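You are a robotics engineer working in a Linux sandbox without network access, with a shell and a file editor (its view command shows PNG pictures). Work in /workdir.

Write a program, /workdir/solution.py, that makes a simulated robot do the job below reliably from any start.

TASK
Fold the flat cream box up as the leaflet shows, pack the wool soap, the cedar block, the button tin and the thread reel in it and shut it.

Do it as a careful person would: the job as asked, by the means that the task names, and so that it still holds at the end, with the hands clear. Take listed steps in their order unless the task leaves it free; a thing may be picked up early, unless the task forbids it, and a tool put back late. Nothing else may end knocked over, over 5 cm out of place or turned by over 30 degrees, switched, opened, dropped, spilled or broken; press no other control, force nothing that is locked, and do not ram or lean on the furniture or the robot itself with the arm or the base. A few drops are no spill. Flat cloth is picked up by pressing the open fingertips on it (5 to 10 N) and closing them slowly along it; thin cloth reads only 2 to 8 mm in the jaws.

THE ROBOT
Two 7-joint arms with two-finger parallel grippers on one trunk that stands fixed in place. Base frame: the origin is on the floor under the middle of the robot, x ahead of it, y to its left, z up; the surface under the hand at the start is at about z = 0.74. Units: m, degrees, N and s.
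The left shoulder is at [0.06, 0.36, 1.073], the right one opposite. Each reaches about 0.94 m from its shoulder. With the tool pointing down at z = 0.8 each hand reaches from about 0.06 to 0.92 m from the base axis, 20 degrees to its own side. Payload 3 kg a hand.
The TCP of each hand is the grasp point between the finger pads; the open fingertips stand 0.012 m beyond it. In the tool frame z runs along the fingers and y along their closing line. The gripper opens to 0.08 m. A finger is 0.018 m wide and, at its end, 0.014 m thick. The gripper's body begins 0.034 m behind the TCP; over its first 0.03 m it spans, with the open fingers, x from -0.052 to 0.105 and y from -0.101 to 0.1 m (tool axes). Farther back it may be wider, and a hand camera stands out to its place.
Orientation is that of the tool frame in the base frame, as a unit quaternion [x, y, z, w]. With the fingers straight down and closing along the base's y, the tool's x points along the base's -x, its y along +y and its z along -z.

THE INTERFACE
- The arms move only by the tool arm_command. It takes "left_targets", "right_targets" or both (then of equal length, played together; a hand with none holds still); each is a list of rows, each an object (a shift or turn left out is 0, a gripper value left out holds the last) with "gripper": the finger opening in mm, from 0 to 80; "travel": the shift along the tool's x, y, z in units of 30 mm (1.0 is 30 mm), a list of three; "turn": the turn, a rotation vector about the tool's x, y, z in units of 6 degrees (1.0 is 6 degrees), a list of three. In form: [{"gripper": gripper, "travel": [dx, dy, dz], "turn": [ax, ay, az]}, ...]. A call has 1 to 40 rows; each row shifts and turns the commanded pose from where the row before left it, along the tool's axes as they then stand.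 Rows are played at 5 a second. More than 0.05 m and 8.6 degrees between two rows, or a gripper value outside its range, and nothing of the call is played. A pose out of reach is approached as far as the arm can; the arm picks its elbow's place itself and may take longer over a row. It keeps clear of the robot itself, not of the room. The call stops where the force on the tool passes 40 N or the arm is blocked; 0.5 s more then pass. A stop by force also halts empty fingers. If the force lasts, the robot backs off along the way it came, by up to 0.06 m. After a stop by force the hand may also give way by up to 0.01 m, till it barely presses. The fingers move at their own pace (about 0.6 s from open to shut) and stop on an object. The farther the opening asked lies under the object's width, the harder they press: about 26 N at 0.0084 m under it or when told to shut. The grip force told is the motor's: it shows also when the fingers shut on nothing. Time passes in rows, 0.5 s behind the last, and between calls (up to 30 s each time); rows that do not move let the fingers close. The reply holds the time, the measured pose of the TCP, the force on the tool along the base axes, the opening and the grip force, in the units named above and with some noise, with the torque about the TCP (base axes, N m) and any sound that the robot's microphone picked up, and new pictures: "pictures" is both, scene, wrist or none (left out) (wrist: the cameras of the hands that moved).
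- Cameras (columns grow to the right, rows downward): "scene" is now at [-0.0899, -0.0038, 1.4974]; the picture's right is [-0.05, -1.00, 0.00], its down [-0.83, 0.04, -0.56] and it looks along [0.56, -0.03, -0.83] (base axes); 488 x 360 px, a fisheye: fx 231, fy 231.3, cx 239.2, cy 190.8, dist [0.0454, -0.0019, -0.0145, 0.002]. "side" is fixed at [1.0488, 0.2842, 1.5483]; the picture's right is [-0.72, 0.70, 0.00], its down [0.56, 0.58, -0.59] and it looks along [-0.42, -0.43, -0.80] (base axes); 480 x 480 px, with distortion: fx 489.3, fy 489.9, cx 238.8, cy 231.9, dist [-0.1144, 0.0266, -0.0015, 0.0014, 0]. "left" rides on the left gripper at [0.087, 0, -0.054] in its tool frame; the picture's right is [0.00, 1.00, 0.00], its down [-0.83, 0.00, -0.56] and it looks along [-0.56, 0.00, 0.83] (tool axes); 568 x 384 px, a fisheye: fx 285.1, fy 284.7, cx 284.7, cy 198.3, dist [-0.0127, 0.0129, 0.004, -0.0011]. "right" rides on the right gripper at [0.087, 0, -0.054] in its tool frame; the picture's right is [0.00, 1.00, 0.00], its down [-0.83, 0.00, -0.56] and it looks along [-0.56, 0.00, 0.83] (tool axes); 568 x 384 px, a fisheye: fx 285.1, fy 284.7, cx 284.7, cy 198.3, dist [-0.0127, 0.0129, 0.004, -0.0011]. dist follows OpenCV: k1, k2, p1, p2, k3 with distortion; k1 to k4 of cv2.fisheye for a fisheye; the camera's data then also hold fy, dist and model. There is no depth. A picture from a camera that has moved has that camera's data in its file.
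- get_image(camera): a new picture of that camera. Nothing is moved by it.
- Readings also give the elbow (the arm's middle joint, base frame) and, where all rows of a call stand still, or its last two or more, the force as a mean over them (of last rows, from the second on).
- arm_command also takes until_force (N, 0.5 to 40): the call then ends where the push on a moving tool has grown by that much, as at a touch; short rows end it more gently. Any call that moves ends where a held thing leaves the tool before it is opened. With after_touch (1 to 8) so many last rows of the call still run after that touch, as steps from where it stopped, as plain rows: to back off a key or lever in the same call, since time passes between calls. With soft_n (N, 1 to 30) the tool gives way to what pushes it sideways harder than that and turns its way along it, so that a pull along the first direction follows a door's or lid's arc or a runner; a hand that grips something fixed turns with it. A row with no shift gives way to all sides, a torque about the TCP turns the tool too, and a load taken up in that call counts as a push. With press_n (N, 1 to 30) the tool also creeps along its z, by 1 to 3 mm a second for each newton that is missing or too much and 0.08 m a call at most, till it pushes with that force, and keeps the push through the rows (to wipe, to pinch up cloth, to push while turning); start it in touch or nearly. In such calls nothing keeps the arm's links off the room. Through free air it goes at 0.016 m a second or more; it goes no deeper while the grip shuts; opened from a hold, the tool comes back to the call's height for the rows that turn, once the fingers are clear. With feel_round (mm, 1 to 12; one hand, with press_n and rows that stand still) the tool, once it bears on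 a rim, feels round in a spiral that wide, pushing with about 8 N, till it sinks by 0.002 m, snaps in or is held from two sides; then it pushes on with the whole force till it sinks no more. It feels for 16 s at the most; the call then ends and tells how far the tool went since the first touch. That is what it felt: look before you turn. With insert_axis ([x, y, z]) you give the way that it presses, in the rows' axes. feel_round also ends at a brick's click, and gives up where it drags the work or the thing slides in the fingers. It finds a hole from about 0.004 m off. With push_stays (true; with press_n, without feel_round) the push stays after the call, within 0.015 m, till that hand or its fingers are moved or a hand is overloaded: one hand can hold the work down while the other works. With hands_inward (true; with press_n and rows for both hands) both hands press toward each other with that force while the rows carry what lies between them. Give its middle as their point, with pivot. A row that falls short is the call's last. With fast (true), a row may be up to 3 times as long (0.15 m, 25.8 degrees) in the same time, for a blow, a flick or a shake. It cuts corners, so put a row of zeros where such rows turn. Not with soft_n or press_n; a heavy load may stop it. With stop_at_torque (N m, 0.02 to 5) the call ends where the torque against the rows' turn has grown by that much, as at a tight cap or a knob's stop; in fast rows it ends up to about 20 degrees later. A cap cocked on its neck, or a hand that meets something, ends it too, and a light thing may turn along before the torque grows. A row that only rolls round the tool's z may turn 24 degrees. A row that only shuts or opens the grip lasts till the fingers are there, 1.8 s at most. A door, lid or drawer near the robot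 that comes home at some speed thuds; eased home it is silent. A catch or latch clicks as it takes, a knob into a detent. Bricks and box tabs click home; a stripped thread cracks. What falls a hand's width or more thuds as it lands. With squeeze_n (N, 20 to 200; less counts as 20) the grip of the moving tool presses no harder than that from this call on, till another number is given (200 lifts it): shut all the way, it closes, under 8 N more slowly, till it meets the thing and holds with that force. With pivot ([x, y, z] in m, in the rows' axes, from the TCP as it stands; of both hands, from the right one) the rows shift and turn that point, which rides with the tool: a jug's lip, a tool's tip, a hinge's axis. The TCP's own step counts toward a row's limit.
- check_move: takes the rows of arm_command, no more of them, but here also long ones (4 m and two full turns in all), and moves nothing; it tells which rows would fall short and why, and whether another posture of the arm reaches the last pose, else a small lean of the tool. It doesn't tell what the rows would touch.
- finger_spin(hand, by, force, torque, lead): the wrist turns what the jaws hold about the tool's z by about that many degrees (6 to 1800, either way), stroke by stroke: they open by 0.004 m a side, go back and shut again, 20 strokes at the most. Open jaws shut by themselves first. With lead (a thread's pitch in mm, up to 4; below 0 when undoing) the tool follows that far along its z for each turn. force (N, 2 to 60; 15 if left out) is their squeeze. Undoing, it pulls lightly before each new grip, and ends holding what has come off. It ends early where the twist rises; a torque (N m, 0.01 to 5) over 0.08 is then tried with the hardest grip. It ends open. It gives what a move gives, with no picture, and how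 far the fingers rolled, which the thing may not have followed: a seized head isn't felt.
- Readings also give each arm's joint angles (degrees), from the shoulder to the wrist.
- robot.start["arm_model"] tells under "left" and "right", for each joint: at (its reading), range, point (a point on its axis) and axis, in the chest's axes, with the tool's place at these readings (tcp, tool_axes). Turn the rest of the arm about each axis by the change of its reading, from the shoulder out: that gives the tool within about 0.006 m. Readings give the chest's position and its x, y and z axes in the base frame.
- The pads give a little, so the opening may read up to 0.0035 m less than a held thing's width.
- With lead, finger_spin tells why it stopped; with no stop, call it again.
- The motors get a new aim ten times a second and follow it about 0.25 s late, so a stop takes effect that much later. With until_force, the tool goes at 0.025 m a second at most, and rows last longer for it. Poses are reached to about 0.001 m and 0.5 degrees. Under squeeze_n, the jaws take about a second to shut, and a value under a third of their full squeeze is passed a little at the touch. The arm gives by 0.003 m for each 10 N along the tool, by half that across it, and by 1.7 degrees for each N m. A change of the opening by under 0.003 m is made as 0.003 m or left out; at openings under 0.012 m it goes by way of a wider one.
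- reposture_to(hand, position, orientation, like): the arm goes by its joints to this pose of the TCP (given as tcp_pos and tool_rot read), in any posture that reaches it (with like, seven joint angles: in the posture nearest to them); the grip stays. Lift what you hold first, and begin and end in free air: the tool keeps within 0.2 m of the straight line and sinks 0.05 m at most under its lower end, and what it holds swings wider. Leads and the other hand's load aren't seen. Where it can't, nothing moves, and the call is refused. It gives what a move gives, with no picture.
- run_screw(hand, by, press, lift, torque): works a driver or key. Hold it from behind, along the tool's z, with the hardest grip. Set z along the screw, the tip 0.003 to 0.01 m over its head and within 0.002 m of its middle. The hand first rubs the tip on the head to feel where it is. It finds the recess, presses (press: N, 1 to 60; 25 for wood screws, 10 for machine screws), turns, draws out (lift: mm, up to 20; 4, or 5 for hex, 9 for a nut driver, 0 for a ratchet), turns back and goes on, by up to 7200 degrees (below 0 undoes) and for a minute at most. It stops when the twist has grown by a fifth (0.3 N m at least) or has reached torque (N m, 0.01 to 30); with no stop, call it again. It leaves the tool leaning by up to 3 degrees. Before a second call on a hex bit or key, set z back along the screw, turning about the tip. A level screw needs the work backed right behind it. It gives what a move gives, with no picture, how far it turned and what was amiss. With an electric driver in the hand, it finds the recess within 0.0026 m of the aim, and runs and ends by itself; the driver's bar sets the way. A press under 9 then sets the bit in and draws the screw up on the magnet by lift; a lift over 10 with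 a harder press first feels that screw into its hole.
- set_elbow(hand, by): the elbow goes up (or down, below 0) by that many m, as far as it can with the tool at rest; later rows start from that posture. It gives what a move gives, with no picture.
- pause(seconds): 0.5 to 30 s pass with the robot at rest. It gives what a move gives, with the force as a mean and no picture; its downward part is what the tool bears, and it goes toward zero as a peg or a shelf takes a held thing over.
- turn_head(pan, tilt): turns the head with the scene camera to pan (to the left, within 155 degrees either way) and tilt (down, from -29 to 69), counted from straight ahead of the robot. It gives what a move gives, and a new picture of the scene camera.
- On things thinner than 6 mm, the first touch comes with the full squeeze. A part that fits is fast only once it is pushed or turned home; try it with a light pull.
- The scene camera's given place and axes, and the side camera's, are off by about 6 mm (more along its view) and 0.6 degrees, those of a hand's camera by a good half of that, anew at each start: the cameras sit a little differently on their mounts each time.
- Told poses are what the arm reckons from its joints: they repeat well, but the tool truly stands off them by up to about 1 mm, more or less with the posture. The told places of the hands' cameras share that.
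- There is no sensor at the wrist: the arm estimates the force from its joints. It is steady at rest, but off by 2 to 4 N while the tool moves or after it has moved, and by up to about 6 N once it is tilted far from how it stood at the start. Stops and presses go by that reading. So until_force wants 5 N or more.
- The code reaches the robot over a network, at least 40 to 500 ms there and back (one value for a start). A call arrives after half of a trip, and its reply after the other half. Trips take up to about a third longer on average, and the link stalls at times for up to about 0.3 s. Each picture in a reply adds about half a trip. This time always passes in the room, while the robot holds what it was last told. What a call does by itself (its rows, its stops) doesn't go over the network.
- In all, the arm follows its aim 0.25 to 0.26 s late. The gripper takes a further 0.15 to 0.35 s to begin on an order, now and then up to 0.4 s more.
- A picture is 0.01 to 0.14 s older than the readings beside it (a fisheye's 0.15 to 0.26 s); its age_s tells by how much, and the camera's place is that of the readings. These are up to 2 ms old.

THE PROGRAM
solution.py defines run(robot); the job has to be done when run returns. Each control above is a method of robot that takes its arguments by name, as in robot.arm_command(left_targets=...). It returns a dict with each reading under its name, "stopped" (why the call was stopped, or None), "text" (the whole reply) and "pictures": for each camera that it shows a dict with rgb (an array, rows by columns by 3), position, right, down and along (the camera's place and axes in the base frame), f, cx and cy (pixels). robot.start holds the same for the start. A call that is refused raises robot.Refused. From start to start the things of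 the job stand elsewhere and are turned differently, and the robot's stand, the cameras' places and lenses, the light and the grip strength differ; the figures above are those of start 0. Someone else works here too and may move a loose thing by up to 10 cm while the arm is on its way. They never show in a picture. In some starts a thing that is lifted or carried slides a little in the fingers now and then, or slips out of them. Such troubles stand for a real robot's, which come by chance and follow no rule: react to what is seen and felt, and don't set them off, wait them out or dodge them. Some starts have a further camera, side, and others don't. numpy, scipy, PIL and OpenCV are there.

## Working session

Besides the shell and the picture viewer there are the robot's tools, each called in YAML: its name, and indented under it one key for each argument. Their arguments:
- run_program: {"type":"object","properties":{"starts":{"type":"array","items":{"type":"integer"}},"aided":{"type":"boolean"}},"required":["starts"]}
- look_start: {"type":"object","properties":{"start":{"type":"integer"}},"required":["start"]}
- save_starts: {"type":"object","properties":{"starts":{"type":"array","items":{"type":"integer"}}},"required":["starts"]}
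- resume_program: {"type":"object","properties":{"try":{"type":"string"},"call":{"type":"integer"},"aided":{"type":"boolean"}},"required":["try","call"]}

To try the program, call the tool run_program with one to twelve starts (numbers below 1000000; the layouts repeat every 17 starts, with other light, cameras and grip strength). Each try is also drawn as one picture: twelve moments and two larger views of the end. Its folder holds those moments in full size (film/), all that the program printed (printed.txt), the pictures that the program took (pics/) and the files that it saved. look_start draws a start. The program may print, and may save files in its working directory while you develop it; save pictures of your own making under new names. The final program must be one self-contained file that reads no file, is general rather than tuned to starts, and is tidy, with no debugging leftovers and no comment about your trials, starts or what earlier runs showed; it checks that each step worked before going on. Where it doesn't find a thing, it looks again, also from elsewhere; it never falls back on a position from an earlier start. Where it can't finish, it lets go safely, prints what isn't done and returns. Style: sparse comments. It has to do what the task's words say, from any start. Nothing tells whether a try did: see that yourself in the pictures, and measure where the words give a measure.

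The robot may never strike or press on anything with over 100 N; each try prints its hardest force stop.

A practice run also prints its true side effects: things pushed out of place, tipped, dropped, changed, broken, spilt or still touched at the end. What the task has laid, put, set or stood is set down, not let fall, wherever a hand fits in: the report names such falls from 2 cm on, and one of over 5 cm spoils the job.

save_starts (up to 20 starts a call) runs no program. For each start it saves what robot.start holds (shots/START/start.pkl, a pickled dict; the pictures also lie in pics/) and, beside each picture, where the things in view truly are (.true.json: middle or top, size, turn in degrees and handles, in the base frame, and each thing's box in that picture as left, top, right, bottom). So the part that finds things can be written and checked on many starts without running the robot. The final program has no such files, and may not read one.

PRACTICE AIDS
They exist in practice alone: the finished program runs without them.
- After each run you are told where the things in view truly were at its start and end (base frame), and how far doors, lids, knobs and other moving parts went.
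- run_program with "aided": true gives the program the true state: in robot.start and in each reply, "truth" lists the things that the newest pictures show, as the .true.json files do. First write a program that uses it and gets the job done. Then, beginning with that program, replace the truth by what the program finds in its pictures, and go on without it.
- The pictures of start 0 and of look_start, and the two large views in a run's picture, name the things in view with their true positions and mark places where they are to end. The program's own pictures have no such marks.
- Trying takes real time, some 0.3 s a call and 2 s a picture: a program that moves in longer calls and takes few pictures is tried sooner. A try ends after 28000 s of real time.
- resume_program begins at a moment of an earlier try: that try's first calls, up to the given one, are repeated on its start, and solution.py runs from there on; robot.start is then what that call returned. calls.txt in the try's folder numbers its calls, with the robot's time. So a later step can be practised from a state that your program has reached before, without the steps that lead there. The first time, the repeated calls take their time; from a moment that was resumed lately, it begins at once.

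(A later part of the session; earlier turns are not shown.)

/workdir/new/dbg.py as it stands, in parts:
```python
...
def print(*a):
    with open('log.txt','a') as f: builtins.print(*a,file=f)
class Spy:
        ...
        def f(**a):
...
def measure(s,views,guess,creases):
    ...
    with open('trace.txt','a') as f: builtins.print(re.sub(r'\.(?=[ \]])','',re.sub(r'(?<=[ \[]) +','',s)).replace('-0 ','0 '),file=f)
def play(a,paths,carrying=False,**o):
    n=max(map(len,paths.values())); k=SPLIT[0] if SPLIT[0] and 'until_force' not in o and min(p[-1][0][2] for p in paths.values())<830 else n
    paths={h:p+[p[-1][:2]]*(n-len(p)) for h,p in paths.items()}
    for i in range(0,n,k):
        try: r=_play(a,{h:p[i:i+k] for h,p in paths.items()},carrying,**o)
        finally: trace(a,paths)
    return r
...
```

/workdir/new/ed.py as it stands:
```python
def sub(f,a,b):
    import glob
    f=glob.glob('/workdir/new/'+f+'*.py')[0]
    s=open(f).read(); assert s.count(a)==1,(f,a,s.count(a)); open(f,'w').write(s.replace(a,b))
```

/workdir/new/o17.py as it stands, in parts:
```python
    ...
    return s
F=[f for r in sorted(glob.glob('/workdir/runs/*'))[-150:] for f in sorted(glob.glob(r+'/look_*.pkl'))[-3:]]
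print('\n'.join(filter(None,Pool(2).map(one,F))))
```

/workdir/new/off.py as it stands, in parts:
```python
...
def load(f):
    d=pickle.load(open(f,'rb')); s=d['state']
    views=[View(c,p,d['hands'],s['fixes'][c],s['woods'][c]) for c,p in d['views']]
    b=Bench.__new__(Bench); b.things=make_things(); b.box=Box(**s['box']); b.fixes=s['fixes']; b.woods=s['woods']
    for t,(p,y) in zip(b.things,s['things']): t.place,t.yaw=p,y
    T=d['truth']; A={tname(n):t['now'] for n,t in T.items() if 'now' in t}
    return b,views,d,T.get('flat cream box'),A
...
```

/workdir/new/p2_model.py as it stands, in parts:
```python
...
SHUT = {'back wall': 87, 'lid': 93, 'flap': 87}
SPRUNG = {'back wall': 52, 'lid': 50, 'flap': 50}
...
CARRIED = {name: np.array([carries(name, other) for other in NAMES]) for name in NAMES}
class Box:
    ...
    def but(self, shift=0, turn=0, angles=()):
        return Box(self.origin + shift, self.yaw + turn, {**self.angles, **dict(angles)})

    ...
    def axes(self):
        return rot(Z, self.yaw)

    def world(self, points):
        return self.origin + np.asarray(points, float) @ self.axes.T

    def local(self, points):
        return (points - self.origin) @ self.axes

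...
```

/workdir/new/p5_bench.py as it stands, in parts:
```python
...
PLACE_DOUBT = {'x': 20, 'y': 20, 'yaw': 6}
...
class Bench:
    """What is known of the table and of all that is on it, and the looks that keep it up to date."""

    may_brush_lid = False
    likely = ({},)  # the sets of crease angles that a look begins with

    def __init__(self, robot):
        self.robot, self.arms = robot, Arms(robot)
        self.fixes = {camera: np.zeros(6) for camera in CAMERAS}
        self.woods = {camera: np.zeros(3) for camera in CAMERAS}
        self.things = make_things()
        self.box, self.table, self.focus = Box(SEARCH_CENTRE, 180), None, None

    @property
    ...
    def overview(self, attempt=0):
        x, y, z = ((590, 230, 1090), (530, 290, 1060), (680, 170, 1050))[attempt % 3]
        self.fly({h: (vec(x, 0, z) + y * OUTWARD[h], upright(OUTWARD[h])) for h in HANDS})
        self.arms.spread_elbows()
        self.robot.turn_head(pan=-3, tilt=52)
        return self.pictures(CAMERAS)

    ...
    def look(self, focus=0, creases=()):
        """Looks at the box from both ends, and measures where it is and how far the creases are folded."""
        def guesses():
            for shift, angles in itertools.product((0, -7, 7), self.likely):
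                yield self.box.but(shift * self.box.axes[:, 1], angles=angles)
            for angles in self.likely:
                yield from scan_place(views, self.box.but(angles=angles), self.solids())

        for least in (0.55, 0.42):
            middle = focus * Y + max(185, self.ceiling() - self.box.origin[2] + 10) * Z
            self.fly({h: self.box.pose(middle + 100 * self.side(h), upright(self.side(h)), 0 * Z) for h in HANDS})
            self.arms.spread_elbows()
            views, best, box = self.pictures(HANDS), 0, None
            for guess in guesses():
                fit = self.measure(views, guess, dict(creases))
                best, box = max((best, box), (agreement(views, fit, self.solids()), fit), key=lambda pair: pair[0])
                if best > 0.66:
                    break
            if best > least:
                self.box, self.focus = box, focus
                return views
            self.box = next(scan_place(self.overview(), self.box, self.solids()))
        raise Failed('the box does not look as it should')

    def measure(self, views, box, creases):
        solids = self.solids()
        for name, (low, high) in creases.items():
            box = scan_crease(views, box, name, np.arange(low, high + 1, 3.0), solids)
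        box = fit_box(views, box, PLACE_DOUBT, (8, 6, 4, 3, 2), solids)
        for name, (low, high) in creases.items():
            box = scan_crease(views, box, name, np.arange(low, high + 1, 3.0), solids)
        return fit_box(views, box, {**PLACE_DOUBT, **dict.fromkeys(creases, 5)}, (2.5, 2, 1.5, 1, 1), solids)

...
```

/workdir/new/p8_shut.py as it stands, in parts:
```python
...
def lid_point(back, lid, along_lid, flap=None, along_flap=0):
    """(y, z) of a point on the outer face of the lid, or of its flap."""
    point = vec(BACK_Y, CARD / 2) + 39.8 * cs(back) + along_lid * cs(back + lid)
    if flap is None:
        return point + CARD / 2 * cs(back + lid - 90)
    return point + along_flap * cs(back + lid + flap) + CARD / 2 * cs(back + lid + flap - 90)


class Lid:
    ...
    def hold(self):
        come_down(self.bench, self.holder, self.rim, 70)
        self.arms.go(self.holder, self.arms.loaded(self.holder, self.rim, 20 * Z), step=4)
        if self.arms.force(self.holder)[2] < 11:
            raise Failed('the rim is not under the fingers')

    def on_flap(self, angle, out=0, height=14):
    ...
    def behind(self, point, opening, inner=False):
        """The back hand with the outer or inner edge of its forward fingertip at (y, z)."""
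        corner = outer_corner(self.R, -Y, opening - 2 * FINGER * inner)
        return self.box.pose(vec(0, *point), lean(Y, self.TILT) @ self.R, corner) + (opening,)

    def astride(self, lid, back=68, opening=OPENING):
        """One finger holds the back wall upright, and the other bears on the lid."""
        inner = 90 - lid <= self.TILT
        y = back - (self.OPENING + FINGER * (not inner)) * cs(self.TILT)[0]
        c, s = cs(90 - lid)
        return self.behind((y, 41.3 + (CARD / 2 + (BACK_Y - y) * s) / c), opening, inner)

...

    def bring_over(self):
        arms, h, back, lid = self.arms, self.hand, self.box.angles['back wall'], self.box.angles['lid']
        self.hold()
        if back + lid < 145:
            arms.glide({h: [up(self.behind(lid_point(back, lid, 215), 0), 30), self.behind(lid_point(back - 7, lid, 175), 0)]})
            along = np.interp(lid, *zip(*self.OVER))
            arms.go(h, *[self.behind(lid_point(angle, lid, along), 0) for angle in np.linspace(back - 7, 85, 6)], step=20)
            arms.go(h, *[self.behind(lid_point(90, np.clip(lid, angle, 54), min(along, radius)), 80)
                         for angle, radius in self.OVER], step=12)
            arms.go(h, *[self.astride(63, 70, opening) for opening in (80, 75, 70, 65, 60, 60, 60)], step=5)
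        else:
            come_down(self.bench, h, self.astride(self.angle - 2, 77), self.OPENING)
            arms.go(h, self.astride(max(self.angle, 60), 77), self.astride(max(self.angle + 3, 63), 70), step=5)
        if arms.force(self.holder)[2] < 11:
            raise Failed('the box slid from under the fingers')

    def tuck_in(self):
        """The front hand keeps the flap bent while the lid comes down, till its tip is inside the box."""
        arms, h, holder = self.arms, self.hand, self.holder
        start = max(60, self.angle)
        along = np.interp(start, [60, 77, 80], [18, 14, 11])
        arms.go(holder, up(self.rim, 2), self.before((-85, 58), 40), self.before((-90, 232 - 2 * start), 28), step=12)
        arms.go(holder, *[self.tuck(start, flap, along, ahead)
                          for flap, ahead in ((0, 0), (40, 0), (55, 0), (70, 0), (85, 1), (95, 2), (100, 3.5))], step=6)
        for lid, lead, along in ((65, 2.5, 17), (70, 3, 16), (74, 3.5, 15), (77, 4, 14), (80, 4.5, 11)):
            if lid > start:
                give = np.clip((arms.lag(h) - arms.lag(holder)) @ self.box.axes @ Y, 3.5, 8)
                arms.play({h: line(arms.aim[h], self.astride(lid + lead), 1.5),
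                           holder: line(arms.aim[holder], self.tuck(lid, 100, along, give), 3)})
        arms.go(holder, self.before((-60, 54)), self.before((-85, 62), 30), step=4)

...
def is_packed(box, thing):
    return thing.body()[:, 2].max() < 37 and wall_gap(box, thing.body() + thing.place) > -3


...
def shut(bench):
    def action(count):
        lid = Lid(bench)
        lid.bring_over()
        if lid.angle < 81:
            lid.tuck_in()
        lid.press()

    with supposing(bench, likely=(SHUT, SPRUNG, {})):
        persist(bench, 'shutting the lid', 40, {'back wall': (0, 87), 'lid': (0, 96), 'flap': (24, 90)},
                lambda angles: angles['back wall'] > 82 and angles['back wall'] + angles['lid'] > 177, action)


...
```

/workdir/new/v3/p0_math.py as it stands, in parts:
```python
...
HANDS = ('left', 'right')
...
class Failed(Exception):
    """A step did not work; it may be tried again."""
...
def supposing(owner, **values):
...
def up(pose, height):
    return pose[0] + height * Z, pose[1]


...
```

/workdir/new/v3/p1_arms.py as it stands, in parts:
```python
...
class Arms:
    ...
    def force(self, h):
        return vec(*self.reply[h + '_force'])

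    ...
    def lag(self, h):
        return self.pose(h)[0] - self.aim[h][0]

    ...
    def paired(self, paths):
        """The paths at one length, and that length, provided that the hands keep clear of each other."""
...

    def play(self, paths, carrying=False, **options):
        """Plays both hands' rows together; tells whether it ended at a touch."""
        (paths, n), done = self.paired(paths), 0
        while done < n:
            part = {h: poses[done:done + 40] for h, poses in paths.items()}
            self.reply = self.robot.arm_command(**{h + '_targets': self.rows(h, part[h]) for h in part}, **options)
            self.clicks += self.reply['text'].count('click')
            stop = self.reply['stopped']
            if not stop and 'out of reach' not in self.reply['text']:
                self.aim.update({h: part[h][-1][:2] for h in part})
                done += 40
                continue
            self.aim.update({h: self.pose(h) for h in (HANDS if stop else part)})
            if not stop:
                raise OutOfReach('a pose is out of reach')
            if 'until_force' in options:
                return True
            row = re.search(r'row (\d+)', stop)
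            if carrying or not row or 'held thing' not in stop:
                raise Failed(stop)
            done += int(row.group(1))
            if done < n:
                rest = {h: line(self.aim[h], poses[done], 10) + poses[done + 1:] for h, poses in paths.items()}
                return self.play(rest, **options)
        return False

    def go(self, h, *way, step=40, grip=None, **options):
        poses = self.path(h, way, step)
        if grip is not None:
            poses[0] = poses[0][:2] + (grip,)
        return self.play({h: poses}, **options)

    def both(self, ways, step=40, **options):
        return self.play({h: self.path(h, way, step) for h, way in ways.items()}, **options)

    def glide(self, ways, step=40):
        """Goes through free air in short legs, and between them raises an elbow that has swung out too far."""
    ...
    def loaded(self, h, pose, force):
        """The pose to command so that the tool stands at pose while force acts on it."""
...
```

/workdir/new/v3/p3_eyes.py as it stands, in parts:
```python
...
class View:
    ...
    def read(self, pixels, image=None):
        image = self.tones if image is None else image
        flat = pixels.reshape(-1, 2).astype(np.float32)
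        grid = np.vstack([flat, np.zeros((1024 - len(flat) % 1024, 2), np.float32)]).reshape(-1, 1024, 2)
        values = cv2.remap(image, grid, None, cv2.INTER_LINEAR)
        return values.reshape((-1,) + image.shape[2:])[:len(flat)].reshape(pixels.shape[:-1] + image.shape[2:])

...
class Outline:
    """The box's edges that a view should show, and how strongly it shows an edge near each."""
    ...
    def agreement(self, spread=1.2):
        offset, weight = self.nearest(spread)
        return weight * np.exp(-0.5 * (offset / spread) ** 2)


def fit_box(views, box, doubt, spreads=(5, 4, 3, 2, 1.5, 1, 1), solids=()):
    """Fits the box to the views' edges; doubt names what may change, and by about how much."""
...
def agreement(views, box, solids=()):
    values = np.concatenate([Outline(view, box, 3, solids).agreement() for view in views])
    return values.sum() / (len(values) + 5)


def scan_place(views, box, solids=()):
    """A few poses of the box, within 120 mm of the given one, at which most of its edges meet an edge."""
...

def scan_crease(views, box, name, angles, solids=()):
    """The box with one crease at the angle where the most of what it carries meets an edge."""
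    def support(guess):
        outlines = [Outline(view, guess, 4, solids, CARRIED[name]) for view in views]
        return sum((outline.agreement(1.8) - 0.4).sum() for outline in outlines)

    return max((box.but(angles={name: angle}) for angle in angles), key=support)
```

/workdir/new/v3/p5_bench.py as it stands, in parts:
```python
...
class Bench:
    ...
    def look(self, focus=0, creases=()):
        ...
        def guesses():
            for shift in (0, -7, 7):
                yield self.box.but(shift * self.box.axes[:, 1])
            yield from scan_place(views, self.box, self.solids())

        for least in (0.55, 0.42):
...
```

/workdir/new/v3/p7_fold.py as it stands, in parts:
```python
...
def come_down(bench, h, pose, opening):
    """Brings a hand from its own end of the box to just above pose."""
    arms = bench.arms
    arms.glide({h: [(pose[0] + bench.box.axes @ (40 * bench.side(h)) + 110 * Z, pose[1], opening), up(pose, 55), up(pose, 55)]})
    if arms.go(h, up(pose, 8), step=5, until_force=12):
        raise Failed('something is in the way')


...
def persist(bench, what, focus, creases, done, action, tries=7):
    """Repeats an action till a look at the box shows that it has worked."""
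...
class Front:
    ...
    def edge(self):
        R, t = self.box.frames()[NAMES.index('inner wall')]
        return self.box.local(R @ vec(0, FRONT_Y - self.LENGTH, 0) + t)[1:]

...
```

resume_program:
  try: "147_start135"
  call: 536
  aided: true

```text
start 135: the program ran to its end; ended at 972 s after 64 calls; force stops 0; side effects: none; picture: runs/154_start135/film.png
truly, at the start (base frame, m): flat cream box middle [0.567, 0.008, 0.741], turned -179.0 degrees; wool soap middle [0.74, 0.134, 0.749], turned 75.0 degrees; flat cream box inside top [0.567, 0.006, 0.743], turned -179.0 degrees; cedar block middle [0.742, -0.042, 0.749], turned -28.0 degrees; button tin middle [0.409, 0.18, 0.749], turned 114.0 degrees; thread reel middle [0.373, -0.077, 0.75], turned -69.0 degrees; flat cream box left lid wing middle [0.662, -0.16, 0.741], turned to 0.0 degrees (shut 90.0, open 0.0); box leaflet middle [0.586, -0.394, 0.873], turned 169.0 degrees; flat cream box lid middle [0.571, -0.159, 0.741], turned to -0.0 degrees (shut 90.0, open 0.0); flat cream box lid flap middle [0.573, -0.236, 0.741], turned to 0.0 degrees (shut 90.0, open 0.0); flat cream box left back ear middle [0.67, -0.075, 0.741], turned to 0.0 degrees (shut 90.0, open 0.0); flat cream box back wall middle [0.569, -0.079, 0.741], turned to -0.0 degrees (shut 90.0, open 0.0); flat cream box right lid wing middle [0.48, -0.164, 0.741], turned to 0.0 degrees (shut 90.0, open 0.0); flat cream box left side middle [0.668, 0.01, 0.741], turned to 0.0 degrees (shut 90.0, open 0.0); flat cream box inner wall middle [0.564, 0.139, 0.741], turned to 0.0 degrees (shut 90.0, open 0.0); flat cream box wall top middle [0.565, 0.117, 0.741], turned to -0.0 degrees (shut 90.0, open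 0.0)
truly, at the end (base frame, m): flat cream box middle [0.582, 0.119, 0.741], turned -176.0 degrees; wool soap middle [0.546, 0.125, 0.752], turned 4.0 degrees; flat cream box inside top [0.582, 0.118, 0.743], turned -176.0 degrees; cedar block middle [0.617, 0.132, 0.752], turned 4.0 degrees; button tin middle [0.615, 0.087, 0.752], turned 118.0 degrees; thread reel middle [0.552, 0.083, 0.753], turned -65.0 degrees; flat cream box wall top middle [0.578, 0.183, 0.781], turned to 81.0 degrees (shut 90.0, open 0.0); flat cream box lid middle [0.582, 0.112, 0.778], turned to 95.2 degrees (shut 90.0, open 0.0); flat cream box inner wall middle [0.578, 0.179, 0.762], turned to 97.8 degrees (shut 90.0, open 0.0); flat cream box front wall middle [0.578, 0.186, 0.761], turned to 89.3 degrees (shut 90.0, open 0.0); flat cream box lid flap middle [0.578, 0.174, 0.761], turned to 84.1 degrees (shut 90.0, open 0.0); flat cream box back wall middle [0.586, 0.052, 0.761], turned to 86.9 degrees (shut 90.0, open 0.0); flat cream box left lid wing middle [0.658, 0.119, 0.764], turned to 95.8 degrees (shut 90.0, open 0.0); flat cream box right lid wing middle [0.507, 0.109, 0.764], turned to 95.5 degrees (shut 90.0, open 0.0); flat cream box left back ear middle [0.645, 0.06, 0.761], turned to 89.4 degrees (shut 90.0, open 0.0); flat cream box left side middle [0.663, 0.125, 0.761], turned to 89.5 degrees (shut 90.0, open 0.0)
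truly, parts that move: flat cream box left lid wing turns from 90 (shut) to 0 (open) degrees: 0 at the start, 0 to 96.7 on the way, 95.8 at the end; flat cream box lid turns from 90 (shut) to 0 (open) degrees: -0 at the start, -0 to 95.2 on the way, 95.2 at the end; flat cream box lid flap turns from 90 (shut) to 0 (open) degrees: 0 at the start, 0 to 110.5 on the way, 84.1 at the end; flat cream box left back ear turns from 90 (shut) to 0 (open) degrees: 0 at the start, 0 to 90.1 on the way, 89.4 at the end; flat cream box back wall turns from 90 (shut) to 0 (open) degrees: -0 at the start, -0 to 90.7 on the way, 86.9 at the end; flat cream box right lid wing turns from 90 (shut) to 0 (open) degrees: 0 at the start, 0 to 96.3 on the way, 95.5 at the end; flat cream box left side turns from 90 (shut) to 0 (open) degrees: 0 at the start, 0 to 89.5 on the way, 89.5 at the end; flat cream box inner wall turns from 90 (shut) to 0 (open) degrees: 0 at the start, 0 to 98.4 on the way, 97.8 at the end
```

```bash
cd /workdir/new; ./tr "TIP" 11 | sed -E 's/ lag\[[^]]*\]//g'
```

```text
  look 600 ag=0.72 at [581.9 119.2 740.1] 184.1 err [-0.1  0.2] 0.1 back=88(87) lid=94(95) flap=63(84)
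## shut1 call 600 t 971.2
563 922 bring_over l F[1 2 19] R[0.8 52.7 60 ] F[1 1 4] | [1.8 -3 ] -1 back=91 lid=52 TIP[-59.7 111.2]
565 925 bring_over l F[1 1 19] R[0.2 43.7 53.8] F[1 3 1] | [1.8 -3 ] -1 back=91 lid=60 TIP[-68.6 92.3]
567 928 tuck_in L[0 -98 107.5] F[0 1 1] | [1.7 -4 ] 0 back=91 lid=60 TIP[-68.3 92.8]
569 932 tuck_in L[-0.6 -53.6 82.5] F[3 -8 4] | [1.1 2.1] 0 back=85 lid=70 flap=83 TIP[-56.8 68.7]
571 934 tuck_in L[-0.6 -53 72.5] F[3 -6 2] R[-1.4 44.9 52.3] F[3 8 8] | [1.1 2.1] 0 back=88 lid=67 flap=107 TIP[-46.8 62.4]
573 935 tuck_in L[0.3 -55.5 63.2] F[2 -3 1] R[-1.5 43.9 47.7] F[2 4 8] | [1.1 2.1] 0 back=89 lid=70 flap=110 TIP[-47.5 53.6]
575 937 tuck_in L[0 -59.2 56 ] F[2 -4 0] R[-1.6 44.3 42.5] F[2 7 8] | [1.1 2.1] 0 back=88 lid=76 flap=103 TIP[-51.9 43.9]
577 938 tuck_in L[0 -58.9 50.8] F[1 -4 1] R[-1.6 44.9 39.3] F[2 7 8] | [1.1 2.1] 0 back=86 lid=81 flap=103 TIP[-50.5 36.7]
579 940 tuck_in L[-0.1 -58.7 46.9] F[1 -5 0] R[-1.9 44.7 36.7] F[3 5 10] | [1 1.1] 0 back=86 lid=84 flap=103 TIP[-49.3 31.5]
581 942 tuck_in L[-0.2 -92.4 57.2] F[1 2 1] | [1.8 -2 ] 0 back=86 lid=86 flap=90 TIP[-56.4 28.5]
583 944 press R[-0.7 40.6 28.6] F[1 -1 5] | [1.8 -2 ] 0 back=87 lid=92 flap=87 TIP[-55.9 13.3]
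```

```bash
cd /workdir/runs/153_start135; sed -E 's/<action//; s/ g[0-9]+//g' trace.txt | awk '$1>=549 && $1<=553 || $1>=566 && $1<=596' | cut -c1-220; sed -n 120,277p /workdir/new/p6_move.py
```

```text
549 906 come_down<hold L[0.4 -60.2 55.8] lag[0.3 -0.2 0.4] F[2 1 1] o0.3 l457 e-297 j[36 19] | [-2.2 3 ] 0 flap=44
551 907 hold<bring_over L[1.3 -59.4 43.5] lag[0.2 -0.3 2.1] F[3 1 8] o0.1 l460 e-297 j[36 18] | [-2.2 3 ] 0 flap=44
553 909 ease_off<attempt L[1.3 -59.7 43.5] lag[0.2 -0.6 2.1] F[1 1 1] R[-3.5 142.8 175.4] lag[-0.2 -0.5 -0.3] F[1 0 0] o0.2 l460 e-297 j[36 18] [-16 50] | [-2.2 3 ] 0 flap=44
567 924 come_down<hold L[0.7 -86.6 163.8] lag[0.1 0.7 0.2] F[3 2 0] o0.4 l392 e-296 j[28 32] | [-0.4 0.3] 0 flap=44
569 925 come_down<hold L[0.6 -100.1 157.1] lag[0.7 -0.1 -0.4] F[2 1 1] o0.3 l429 e-296 j[42 35] | [-0.4 0.3] 0 flap=44
571 926 come_down<hold L[0.6 -59.8 102.4] lag[0.6 0.2 -0.1] F[1 0 0] o0.1 l442 e-296 j[40 24] | [-0.4 0.3] 0 flap=44
573 927 come_down<hold L[0.6 -60.1 102.4] lag[0.6 -0.1 -0.1] F[1 0 -0] o0.1 l442 e-296 j[40 24] | [-0.4 0.3] 0 flap=44
575 930 come_down<hold L[-0.8 -60.1 55.5] lag[-0.8 -0.1 0 ] F[2 2 1] o0.1 l454 e-296 j[38 19] | [-0.4 0.3] 0 flap=44
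577 932 hold<bring_over L[0 -59.6 45.1] lag[-1.1 -0.6 3.7] F[2 2 12] o0.2 l456 e-296 j[38 18] | [-0.4 0.3] 0 flap=44
579 934 bring_over l F[2 1 12] R[3 185.6 176.5] lag[0.4 -0.3 -0.4] F[1 -1 1] o0.6 l456 e-321 j[1 48] | [-0.4 0.3] 0 flap=44
581 935 bring_over l F[2 1 12] R[2.4 233.9 175.5] lag[0.5 -0.3 -0.9] F[3 -1 -0] o0.4 l456 e-342 j[18 45] | [-0.4 0.3] 0 flap=44
583 937 bring_over l F[2 1 12] R[1.1 270.6 174.7] lag[0.6 -0.1 -1.4] F[1 0 1] o0.4 l456 e-354 j[31 42] | [-0.4 0.3] 0 flap=44
585 939 bring_over l F[4 -1 10] R[0.8 265 99 ] lag[0.8 -0.1 -0.9] F[2 0 0] o0.3 l456 e-357 j[36 32] | [-0.4 0.3] 0 flap=44
587 942 bring_over l F[4 0 9] R[-0.8 88.2 139.6] lag[-0.8 0 0.1] F[2 1 0] o0.4 l456 e-291 j[30 29] | [-0.4 0.3] 0 back=80 lid=10
589 944 bring_over R[-1.2 104.1 121.8] lag[0 0 0] F[0 0 -0] o0.0 l456 e-296 j[31 28] | [-0.4 0.3] 0 back=87 lid=9
591 945 ease_off<attempt L[0 -59.8 45.6] lag[-0.1 -0.3 0.2] F[2 1 3] R[-0.8 103.7 121.7] lag[0.4 -0.4 -0.1] F[2 -1 -1] o0.1 l456 e-296 j[37 18] [31 28] | [-0.5 -1.7] -1 back=87 lid=9
593 946 ease_off<attempt L[0.1 -60 48.9] lag[0.1 -0.2 -0.7] F[2 1 1] R[0.2 103.1 125.1] lag[1.1 -0.6 -0.6] F[1 0 -0] o0.2 l455 e-296 j[38 19] [31 28] | [1.2 -64.9] 0 back=66 lid=6
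595 948 fly<look L[0 -60.3 168.2] lag[0 -0.5 -0.8] F[1 1 1] R[-0.2 102.6 167.5] lag[0.6 -1 -0.3] F[3 0 -1] o0.2 l421 e-300 j[42 33] [31 32]
596 950 fly<look L[-0.7 -59.8 171.5] lag[-0.7 -0.2 -0.4] F[0 1 0] R[1.3 111.4 169 ] lag[0.9 -1.1 -0.7] F[1 -1 0] o0.3 l375 e-299 j[17 33] [18 41]
    thing.snags.append(above[1][:, 0])
    bench.fly({**IDLE, h: above})
    if not thing.tip and not sight(bench, thing, bench.pictures([h]), 110):
        return
    if np.linalg.norm(arms.aim[h][0] - above[0]) > 10:
        bench.fly({**IDLE, h: above})
    start, end = grasp.pose(thing.place, thing.yaw), grasp.pose(goal, yaw, True)
    arms.go(h, hover(start, 45), hover(start, 45), step=15, grip=grasp.opening)
    if arms.go(h, start, step=5, until_force=12):
        arms.go(h, hover(start), step=15)
        return bench.inspect(thing)
    arms.go(h, start, grip=0)
    try:
        if arms.opening(h) < 12:
            raise Failed('nothing in the fingers')
        arms.go(h, level_with(start, way[0]), step=10, carrying=True)
        arms.go(h, *way, step=22, carrying=True)
        thing.snags = []
    except Failed as trouble:
        print('%s: %s' % (thing.name, trouble))
    if arms.opening(h) > 12:
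        arms.go(h, level_with(arms.aim[h], up(end, -1)), step=5, until_force=8, carrying=True)
    arrived = not thing.tip and np.linalg.norm(arms.pose(h)[0] - end[0]) < 5
    thing.place, thing.yaw = goal + (arms.aim[h][0] - end[0]) * (1, 1, 0), yaw * (not thing.round)
    arms.go(h, arms.aim[h], grip=max(arms.opening(h), grasp.width) + 8)
    arms.go(h, hover(arms.aim[h]), step=14)
    arms.go(h, arms.aim[h], grip=80)
    if arrived:
        sight(bench, thing, bench.pictures([h]), 60)
    else:
        bench.inspect(thing)


def plan_drag(bench, thing):
    """The hand, and its poses at both ends of a pull with the outer edge of one fingertip."""
    axes, half, options = rot(Z, thing.yaw), thing.size / 2, []
    for h, turn, tilt, inset in itertools.product(HANDS, (-40, -30, -20, 20, 30, 40), (-38, -46, -52), (16, 12, 9)):
        back, finger = unit((SHOULDER[h] - thing.place) * (1, 1, 0)), np.sign(turn)
        camera = rot(Z, turn) @ -back
        spot = axes @ (np.clip(back @ axes * (1 if thing.round else 3), -1, 1) * (half - inset)) + thing.size * Z
        R = rot(camera, 10 * finger) @ lean(camera, tilt) @ upright(camera)
        start = thing.place + spot - R @ vec(-8, 52 * finger, TIP), R
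        end = start[0] - (stretch(thing.place) - 820) * X, R
        reach, room = leeway({h: start}), bench.clearance(h, [start, end], 80, thing)
        if min(reach, room) > -8 and bench.table.top[tuple(cell_of(thing.place + end[0] - start[0]))]:
            options.append((min(reach, 6) + 0.5 * min(room, 12) + 0.7 * inset + 0.2 * tilt, (h, start, end)))
    if not options:
        raise Failed('the %s is out of reach' % thing.name)
    return max(options, key=lambda option: option[0])[1]


def drag(bench, thing):
    """Draws a thing that lies beyond every grasp nearer under a fingertip."""
    arms, (h, start, end) = bench.arms, plan_drag(bench, thing)
    bench.fly({**IDLE, h: up(end, 60)})
    seen_at = thing.place
    if not sight(bench, thing, bench.pictures([h]), 110) or np.linalg.norm(arms.aim[h][0] - up(end, 60)[0]) > 10:
        return
    start = start[0] + thing.place - seen_at, start[1]
    for height, step in ((12, 10), (-3, 3)):
        with contextlib.suppress(OutOfReach):
            arms.go(h, up(start, height), up(start, height), step=step)
    arms.go(h, up(end, -3), step=5)
    arms.go(h, up(end, 15), hover(up(end, 15)), step=10)
    thing.place = thing.place + end[0] - start[0]
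    sight(bench, thing, bench.pictures([h]), 60)


def zone(box, half_width, low, high):
    return box.world([(x, y, 0) for x in (-half_width, half_width) for y in (low, high)])


def set_aside(bench, thing, blocked, wanted, suits=None):
    """Takes a thing to a free spot of the table near wanted, if it can to a place and yaw that suit."""
    table, xy = bench.table, GRID[..., :2]
    free = (blocked > thing.radius + 6) & (distance_from(~table.top) > 28) & (table.free > 60)
    free &= xy[..., 1] > table.foot(xy[..., 0]) + 80
    free &= stretch(GRID) < 830
    for other in bench.things:
        free &= (other is thing) | (np.linalg.norm(xy - other.place[:2], axis=2) > thing.radius + other.radius + 32)
    spots = []
    for near in [wanted] * 8 + [thing.place] * 6:
        if free.any():
            spots.append(GRID[free][np.linalg.norm(xy[free] - near[:2], axis=1).argmin()] + bench.box.origin * Z)
            free &= np.linalg.norm(xy - spots[-1][:2], axis=2) > 40
    plan = suits and plan_carry(bench, thing, spots, suits=suits) or plan_carry(bench, thing, spots)
    if plan:
        carry(bench, thing, *plan)
    elif stretch(thing.place) > 845:
        drag(bench, thing)
    else:
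        raise Failed('there is no way to move the ' + thing.name)


def work_place(bench):
    """Where the blank should lie for both hands to get at all its edges."""
    table = bench.table
    for x in np.arange(np.clip(table.near + 232, 570, 630), 555, -3):
        if bench.front == 'left':
            yaw, wanted, low, high = 180, 55, table.foot(x - 60) + 397, table.left - 85
        else:
            yaw, wanted, low, high = 0, -55, table.foot(x) + 275, table.left - 160
        y = np.clip(wanted, low, high) if low < high else max(high, low - 8)
        far_ears = {h: vec(x + 91, y, 0) + 98 * OUTWARD[h] for h in HANDS}
        if all(np.linalg.norm((far_ears[h] - SHOULDER[h])[:2]) < 744 for h in HANDS):
            break
    return bench.box.but((vec(x, y, 0) - bench.box.origin) * (1, 1, 0), wrap(yaw - bench.box.yaw))


def slide_path(box, goal):
    n = int(max(np.linalg.norm(goal.origin - box.origin) / 8, abs(goal.yaw - box.yaw) / 2)) + 1
    return [box.but((goal.origin - box.origin) * k / n, (goal.yaw - box.yaw) * k / n) for k in range(n + 1)]


def clear_way(bench, goal, things):
    """Moves the things out of the box's way to goal, and out of the hands' way there."""
    swept = [corners for box in slide_path(bench.box, goal) for corners in box.corners()]
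    blocked = distance_from(paint(swept + [zone(goal, *limits) for limits in WORK_ZONES]))
    for moves in range(16):
        in_way = [thing for thing in things if blocked[tuple(cell_of(thing.place))] < thing.radius - 3]
        if not in_way:
            return moves
        attempt(bench, 'clearing the way', set_aside, bench, in_way[0], blocked, in_way[0].place)
    raise Failed('the things could not be moved out of the way')


def slide_blank(bench, goal):
    """Slides the blank under the fingertips of both hands, which also feel the table's height."""
    arms, force = bench.arms, 18
    spots = {bench.front: vec(0, -40, CARD), bench.back: vec(0, 160, CARD)}

    def press(h, box):
        return box.pose(spots[h], upright(bench.side(h)))

    bench.fly({h: up(press(h, bench.box), 25) for h in HANDS})
    arms.both({h: [arms.loaded(h, press(h, bench.box), force * Z)] * 3 for h in HANDS}, step=3)
    height = np.mean([arms.pose(h)[0][2] for h in HANDS]) - TIP - CARD
    bench.box.origin[2] = goal.origin[2] = np.clip(height, bench.box.origin[2] - 2, bench.box.origin[2] + 2)
    path = slide_path(bench.box, goal)
    friction = {h: 0.4 * force * unit(press(h, bench.box)[0] - press(h, goal)[0]) for h in HANDS}
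    arms.play({h: [arms.loaded(h, press(h, box), force * Z + friction[h]) for box in path] for h in HANDS})
    bench.box = goal


def arrange(bench):
    clear_way(bench, work_place(bench), bench.things)
    for _ in range(9):
        bench.notice_moves(bench.look(55), bench.things)
        goal = work_place(bench)
        if clear_way(bench, goal, bench.things):
            continue
        off = np.abs(goal.origin - bench.box.origin)
        if off[0] < 8 and off[1] < 5 and abs(goal.yaw - bench.box.yaw) < 3:
            return
        attempt(bench, 'sliding the blank', slide_blank, bench, goal)
    raise Failed('the blank does not slide to its work place')
```

```bash
cd /workdir/new; python3 - <<'E'
from ed import sub
sub('p5','''    likely = ({},)  # the sets of crease angles that a look begins with
''','')
sub('p5','''            for shift, angles in itertools.product((0, -7, 7), self.likely):
                yield self.box.but(shift * self.box.axes[:, 1], angles=angles)
            for angles in self.likely:
                yield from scan_place(views, self.box.but(angles=angles), self.solids())
''','''            for shift in (0, -7, 7):
                yield self.box.but(shift * self.box.axes[:, 1])
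            yield from scan_place(views, self.box, self.solids())
''')
sub('p5','''        solids = self.solids()
        for name, (low, high) in creases.items():
            box = scan_crease(views, box, name, np.arange(low, high + 1, 3.0), solids)
        box = fit_box(views, box, PLACE_DOUBT, (8, 6, 4, 3, 2), solids)
        for name, (low, high) in creases.items():
            box = scan_crease(views, box, name, np.arange(low, high + 1, 3.0), solids)
''','''        def scanned(guess):
            for name, (low, high) in creases.items():
                guess = scan_crease(views, guess, name, np.arange(low, high + 1, 3.0), solids)
            return guess

        solids = self.solids()
        box = max((scanned(box.but(angles=angles)) for angles in ({}, SHUT, SPRUNG) if set(angles) <= set(creases)),
                  key=lambda guess: support(views, guess, solids))
        box = scanned(fit_box(views, box, PLACE_DOUBT, (8, 6, 4, 3, 2), solids))
''')
sub('p3','''def scan_crease(views, box, name, angles, solids=()):
    """The box with one crease at the angle where the most of what it carries meets an edge."""
    def support(guess):
        outlines = [Outline(view, guess, 4, solids, CARRIED[name]) for view in views]
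        return sum((outline.agreement(1.8) - 0.4).sum() for outline in outlines)

    return max((box.but(angles={name: angle}) for angle in angles), key=support)
''','''def support(views, box, solids, only=None):
    return sum((Outline(view, box, 4, solids, only).agreement(1.8) - 0.4).sum() for view in views)


def scan_crease(views, box, name, angles, solids):
    """The box with one crease at the angle where the most of what it carries meets an edge."""
    return max((box.but(angles={name: angle}) for angle in angles), key=lambda guess: support(views, guess, solids, CARRIED[name]))
''')
sub('p8','''    with supposing(bench, likely=(SHUT, SPRUNG, {})):
        persist(bench, 'shutting the lid', 40, {'back wall': (0, 87), 'lid': (0, 96), 'flap': (24, 90)},
                lambda''','''    persist(bench, 'shutting the lid', 40, {'back wall': (0, 87), 'lid': (0, 96), 'flap': (24, 90)},
            lambda''')
sub('p5','''                self.box, self.focus = box, focus
                return views
            self.box = next(scan_place(self.overview(), self.box, self.solids()))
        raise Failed('the box does not look as it should')
''','''                self.place_box(box)
                self.focus = focus
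                return views
            self.place_box(next(scan_place(self.overview(), self.box, self.solids())))
        raise Failed('the box does not look as it should')

    def place_box(self, box):
        """What is packed has gone along with the box."""
        for thing in self.things:
            if is_packed(self.box, thing):
                thing.place, thing.yaw = box.world(self.box.local(thing.place)), thing.yaw + box.yaw - self.box.yaw
        self.box = box
''')
sub('p8','''        self.arms.go(self.holder, self.arms.loaded(self.holder, self.rim, 20 * Z), step=4)
        if self.arms.force(self.holder)[2] < 11:
            raise Failed('the rim is not under the fingers')
''','''        self.arms.go(self.holder, self.arms.loaded(self.holder, self.rim, 21 * Z), step=4)
        self.check_hold()

    def check_hold(self):
        if self.arms.lag(self.holder)[2] < 1.8:
            raise Failed('the rim is not under the fingers')
''')
s=open('p8_shut.py').read(); a=s.index('    def bring_over'); b=s.index('    def tuck_in')
s=s[:a]+'''    def swing(self):
        arms, h, back, lid = self.arms, self.hand, self.box.angles['back wall'], self.box.angles['lid']
        away, along = up(self.behind(lid_point(back, lid, 215), 0), 30), np.interp(lid, *zip(*self.OVER))
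        arms.glide({h: [away, self.behind(lid_point(back - 7, lid, 175), 0)]})
        try:
            arms.go(h, *[self.behind(lid_point(angle, lid, along), 0) for angle in np.linspace(back - 7, 85, 6)], step=20)
            arms.go(h, *[self.behind(lid_point(90, np.clip(lid, angle, 54), min(along, radius)), 80)
                         for angle, radius in self.OVER], step=12)
        except Failed:
            arms.go(h, away, step=20)  # else the lid would spring against this hand and shove the box along
            raise
        arms.go(h, *[self.astride(63, 70, opening) for opening in (80, 75, 70, 65, 60, 60, 60)], step=5)

    def bring_over(self):
        self.hold()
        if self.angle < 55:
            self.swing()
        else:
            come_down(self.bench, self.hand, self.astride(self.angle - 2, 77), self.OPENING)
            self.arms.go(self.hand, self.astride(max(self.angle, 60), 77), self.astride(max(self.angle + 3, 63), 70), step=5)
        self.check_hold()

'''+s[b:]
open('p8_shut.py','w').write(s)
sub('p1','''    def play(self, paths, carrying=False, **options):
        """Plays both hands' rows together; tells whether it ended at a touch."""
        (paths, n), done = self.paired(paths), 0
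''','''    def play(self, paths, carrying=False, jolted=False, **options):
        """Plays both hands' rows together; tells whether it ended at a touch.

        After one jolt to a hand that only holds the card, that hand presses again and the other goes on.
        """
        (paths, n), done = self.paired(paths), 0
        holding = {h: self.aim[h] for h in HANDS if h not in paths and self.force(h)[2] > 6 and not jolted}
''')
sub('p1','''            if carrying or not row or 'held thing' not in stop:
                raise Failed(stop)
''','''            if row and 'force' in stop and any(h + ' hand' in stop for h in holding):
                jolted = True
                self.both({h: [pose] for h, pose in holding.items()}, step=3, jolted=True)
            elif carrying or not row or 'held thing' not in stop:
                raise Failed(stop)
''')
sub('p1','''return self.play(rest, **options)''','''return self.play(rest, carrying, jolted, **options)''')
s=open('dbg.py').read().replace('def play(a,paths,carrying=False,**o)','def play(a,paths,carrying=False,jolted=False,**o)').replace('carrying,**o)','carrying,jolted,**o)'); open('dbg.py','w').write(s)
E
cat > t1.py <<'E'
from off import *
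from multiprocessing import Pool
C={'back wall': (0, 87), 'lid': (0, 96), 'flap': (24, 90)}
def one(f):
    try: b,views,d,t,A=load(f)
    except Exception: return
    if 'lid' not in d['creases'] or 'lid' not in A: return
    S=[]
    for a in ({},SHUT,SPRUNG):
        g=b.box.but(angles=a)
        for name,(lo,hi) in C.items(): g=scan_crease(views,g,name,np.arange(lo,hi+1,3.),b.solids())
        S.append((round(support(views,g,b.solids())),round(g.angles['back wall']),round(g.angles['lid'])))
    r=b.measure(views,b.box,C)
    return '%s %s ag %.2f %s sum %.1f true %s'%(f.split('runs/')[1][:-4],S,agreement(views,r,b.solids()),[round(r.angles[k]) for k in C],r.angles['lid']+r.angles['back wall'],[A.get(k) for k in C])
fs=[f for d in sorted(glob.glob('/workdir/runs/1[0-9][0-9]_*')) for f in sorted(glob.glob(d+'/look_*.pkl'))[-1:]]+['/workdir/runs/153_start135/look_564.pkl']
with Pool(4) as p:
    for r in p.map(one,fs):
        if r: print(r.replace(', ',','))
E
nproc; OMP_NUM_THREADS=1 python3 t1.py
```

```text
2
100_start20/look_405 [(253,87,93),(253,87,93),(253,87,93)] ag 0.70 [88,93,61] sum 181.0 true [86.8,93.3,85.9]
100_start22/look_406 [(224,87,93),(224,87,93),(-18,51,39)] ag 0.71 [86,94,58] sum 179.9 true [86.6,91.6,87.2]
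100_start23/look_424 [(187,84,96),(236,87,93),(236,87,93)] ag 0.68 [88,93,59] sum 180.5 true [86.7,92.5,86.6]
103_start52/look_413 [(262,87,93),(262,87,93),(4,51,51)] ag 0.71 [88,92,61] sum 180.3 true [86.7,93.1,86.1]
107_start28/look_402 [(256,87,93),(212,87,90),(256,87,93)] ag 0.72 [87,93,56] sum 179.9 true [86.5,91.6,87.2]
107_start29/look_385 [(236,87,93),(236,87,93),(236,87,93)] ag 0.68 [88,93,62] sum 180.8 true [86.8,94.0,85.3]
107_start30/look_643 [(169,87,90),(212,87,93),(18,57,48)] ag 0.73 [88,93,58] sum 180.2 true [86.7,92.6,86.5]
107_start31/look_410 [(272,87,93),(272,87,93),(272,87,93)] ag 0.71 [88,92,60] sum 180.3 true [86.7,92.9,86.2]
107_start33/look_414 [(266,87,93),(266,87,93),(44,51,12)] ag 0.73 [88,92,61] sum 180.3 true [86.8,93.7,85.6]
114_start42/look_399 [(293,87,93),(293,87,93),(51,57,51)] ag 0.77 [88,93,61] sum 180.6 true [86.7,93.4,85.8]
114_start43/look_386 [(120,78,96),(261,87,93),(261,87,93)] ag 0.71 [88,92,59] sum 179.5 true [86.6,92.2,86.8]
114_start44/look_398 [(192,87,93),(173,87,90),(192,87,93)] ag 0.71 [88,93,61] sum 180.6 true [86.8,93.8,85.5]
114_start51/look_407 [(224,87,93),(224,87,93),(5,51,78)] ag 0.74 [88,93,61] sum 181.1 true [86.8,93.9,85.4]
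114_start55/look_459 [(98,78,96),(214,87,93),(214,87,93)] ag 0.66 [89,92,61] sum 180.8 true [86.7,93.2,86.0]
115_start56/look_555 [(258,87,93),(258,87,93),(258,87,93)] ag 0.71 [88,93,60] sum 180.7 true [86.7,93.0,86.1]
115_start57/look_541 [(126,81,96),(234,87,93),(234,87,93)] ag 0.66 [88,93,60] sum 180.6 true [86.7,93.1,86.0]
115_start69/look_554 [(251,87,93),(251,87,93),(19,57,51)] ag 0.73 [87,93,58] sum 180.3 true [86.7,92.5,86.6]
115_start72/look_575 [(106,78,96),(220,87,93),(220,87,93)] ag 0.66 [88,91,58] sum 179.6 true [86.6,91.9,87.0]
118_start58/look_524 [(296,87,93),(296,87,93),(296,87,93)] ag 0.78 [88,92,60] sum 179.9 true [86.7,92.6,86.5]
118_start59/look_520 [(199,84,96),(215,87,93),(215,87,93)] ag 0.62 [88,92,89] sum 179.8 true [86.7,93.5,85.8]
118_start67/look_523 [(225,87,93),(225,87,93),(225,87,93)] ag 0.71 [87,93,59] sum 180.1 true [86.6,92.5,86.6]
118_start73/look_574 [(250,87,93),(250,87,93),(250,87,93)] ag 0.71 [87,93,58] sum 180.0 true [86.6,92.3,86.7]
118_start89/look_576 [(185,87,96),(186,87,93),(186,87,93)] ag 0.61 [88,93,60] sum 181.1 true [86.8,93.4,85.9]
120_start66/look_641 [(259,87,93),(259,87,93),(43,60,45)] ag 0.74 [88,93,60] sum 180.7 true [86.7,93.2,86.0]
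120_start67/look_566 [(232,87,93),(232,87,93),(1,57,48)] ag 0.68 [88,93,60] sum 180.9 true [86.8,93.6,85.7]
120_start70/look_615 [(275,87,93),(275,87,93),(49,57,48)] ag 0.73 [87,94,57] sum 180.5 true [86.7,92.4,86.6]
120_start71/look_530 [(224,87,93),(224,87,93),(23,60,42)] ag 0.70 [88,94,58] sum 181.1 true [86.7,93.3,85.9]
120_start84/look_502 [(230,87,93),(230,87,93),(30,60,48)] ag 0.65 [87,93,58] sum 179.8 true [86.6,92.3,86.7]
122_start60/look_536 [(251,87,93),(251,87,93),(37,57,48)] ag 0.73 [88,93,61] sum 180.7 true [86.8,93.3,85.9]
122_start61/look_635 [(203,87,90),(247,87,93),(52,60,0)] ag 0.72 [88,93,60] sum 181.2 true [86.8,93.5,85.7]
122_start62/look_508 [(85,75,96),(223,87,96),(34,57,51)] ag 0.66 [88,95,60] sum 182.8 true [86.9,95.1,84.2]
122_start63/look_530 [(247,87,93),(247,87,93),(25,69,96)] ag 0.69 [88,93,60] sum 180.5 true [86.7,93.1,86.0]
122_start64/look_579 [(255,87,93),(255,87,93),(255,87,93)] ag 0.69 [87,93,57] sum 180.4 true [86.7,92.7,86.4]
122_start65/look_501 [(238,87,93),(211,87,90),(238,87,93)] ag 0.72 [87,93,59] sum 180.0 true [86.6,92.4,86.6]
122_start68/look_594 [(224,87,93),(224,87,93),(22,60,48)] ag 0.71 [87,93,58] sum 180.6 true [86.7,92.7,86.4]
122_start83/look_683 [(88,75,93),(277,87,93),(146,78,96)] ag 0.73 [88,93,60] sum 180.1 true [86.7,92.6,86.5]
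123_start61/look_524 [(226,87,96),(216,87,93),(43,60,0)] ag 0.68 [88,93,60] sum 181.4 true [86.8,93.9,85.4]
123_start74/look_568 [(141,78,96),(256,87,93),(23,57,51)] ag 0.73 [88,93,62] sum 180.6 true [86.8,93.5,85.7]
123_start75/look_529 [(268,87,93),(268,87,93),(38,57,51)] ag 0.73 [88,93,60] sum 180.9 true [86.7,93.0,86.1]
123_start76/look_504 [(278,87,93),(278,87,93),(35,57,42)] ag 0.76 [87,93,59] sum 180.1 true [86.7,92.6,86.5]
123_start77/look_546 [(290,87,93),(290,87,93),(50,57,51)] ag 0.74 [88,93,58] sum 180.5 true [86.7,92.9,86.2]
123_start78/look_566 [(228,87,93),(228,87,93),(11,60,48)] ag 0.66 [88,92,61] sum 180.7 true [86.7,93.3,85.9]
123_start79/look_500 [(195,87,93),(195,87,93),(-8,57,51)] ag 0.63 [88,92,59] sum 180.8 true [86.7,93.6,85.7]
123_start80/look_542 [(225,87,93),(225,87,93),(10,51,51)] ag 0.68 [88,92,60] sum 180.6 true [86.7,93.1,86.1]
144_start112/look_605 [(223,87,93),(223,87,93),(39,69,96)] ag 0.71 [88,92,60] sum 180.2 true [86.7,93.2,86.0]
148_start135/look_599 [(271,87,93),(271,87,93),(49,69,96)] ag 0.76 [87,93,57] sum 179.6 true [86.6,91.8,87.0]
149_start997/look_667 [(228,87,93),(228,87,93),(3,57,51)] ag 0.73 [88,93,59] sum 180.5 true [86.7,92.6,86.5]
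150_start135/look_654 [(26,60,51),(-12,81,93),(28,63,45)] ag 0.52 [62,46,51] sum 108.0 true [51.6,53.3,56.8]
151_start135/look_664 [(205,87,90),(241,87,93),(241,87,93)] ag 0.78 [89,92,62] sum 180.8 true [86.8,93.5,85.7]
152_start135/look_598 [(255,87,93),(255,87,93),(52,69,96)] ag 0.72 [88,92,58] sum 179.4 true [86.6,91.7,87.2]
154_start135/look_600 [(122,87,90),(166,87,96),(-1,63,42)] ag 0.72 [88,94,63] sum 181.8 true [86.9,95.2,84.1]
153_start135/look_564 [(53,36,0),(73,87,93),(22,3,51)] ag 0.65 [88,92,58] sum 179.6 true [34.9,2.3,44.1]
```

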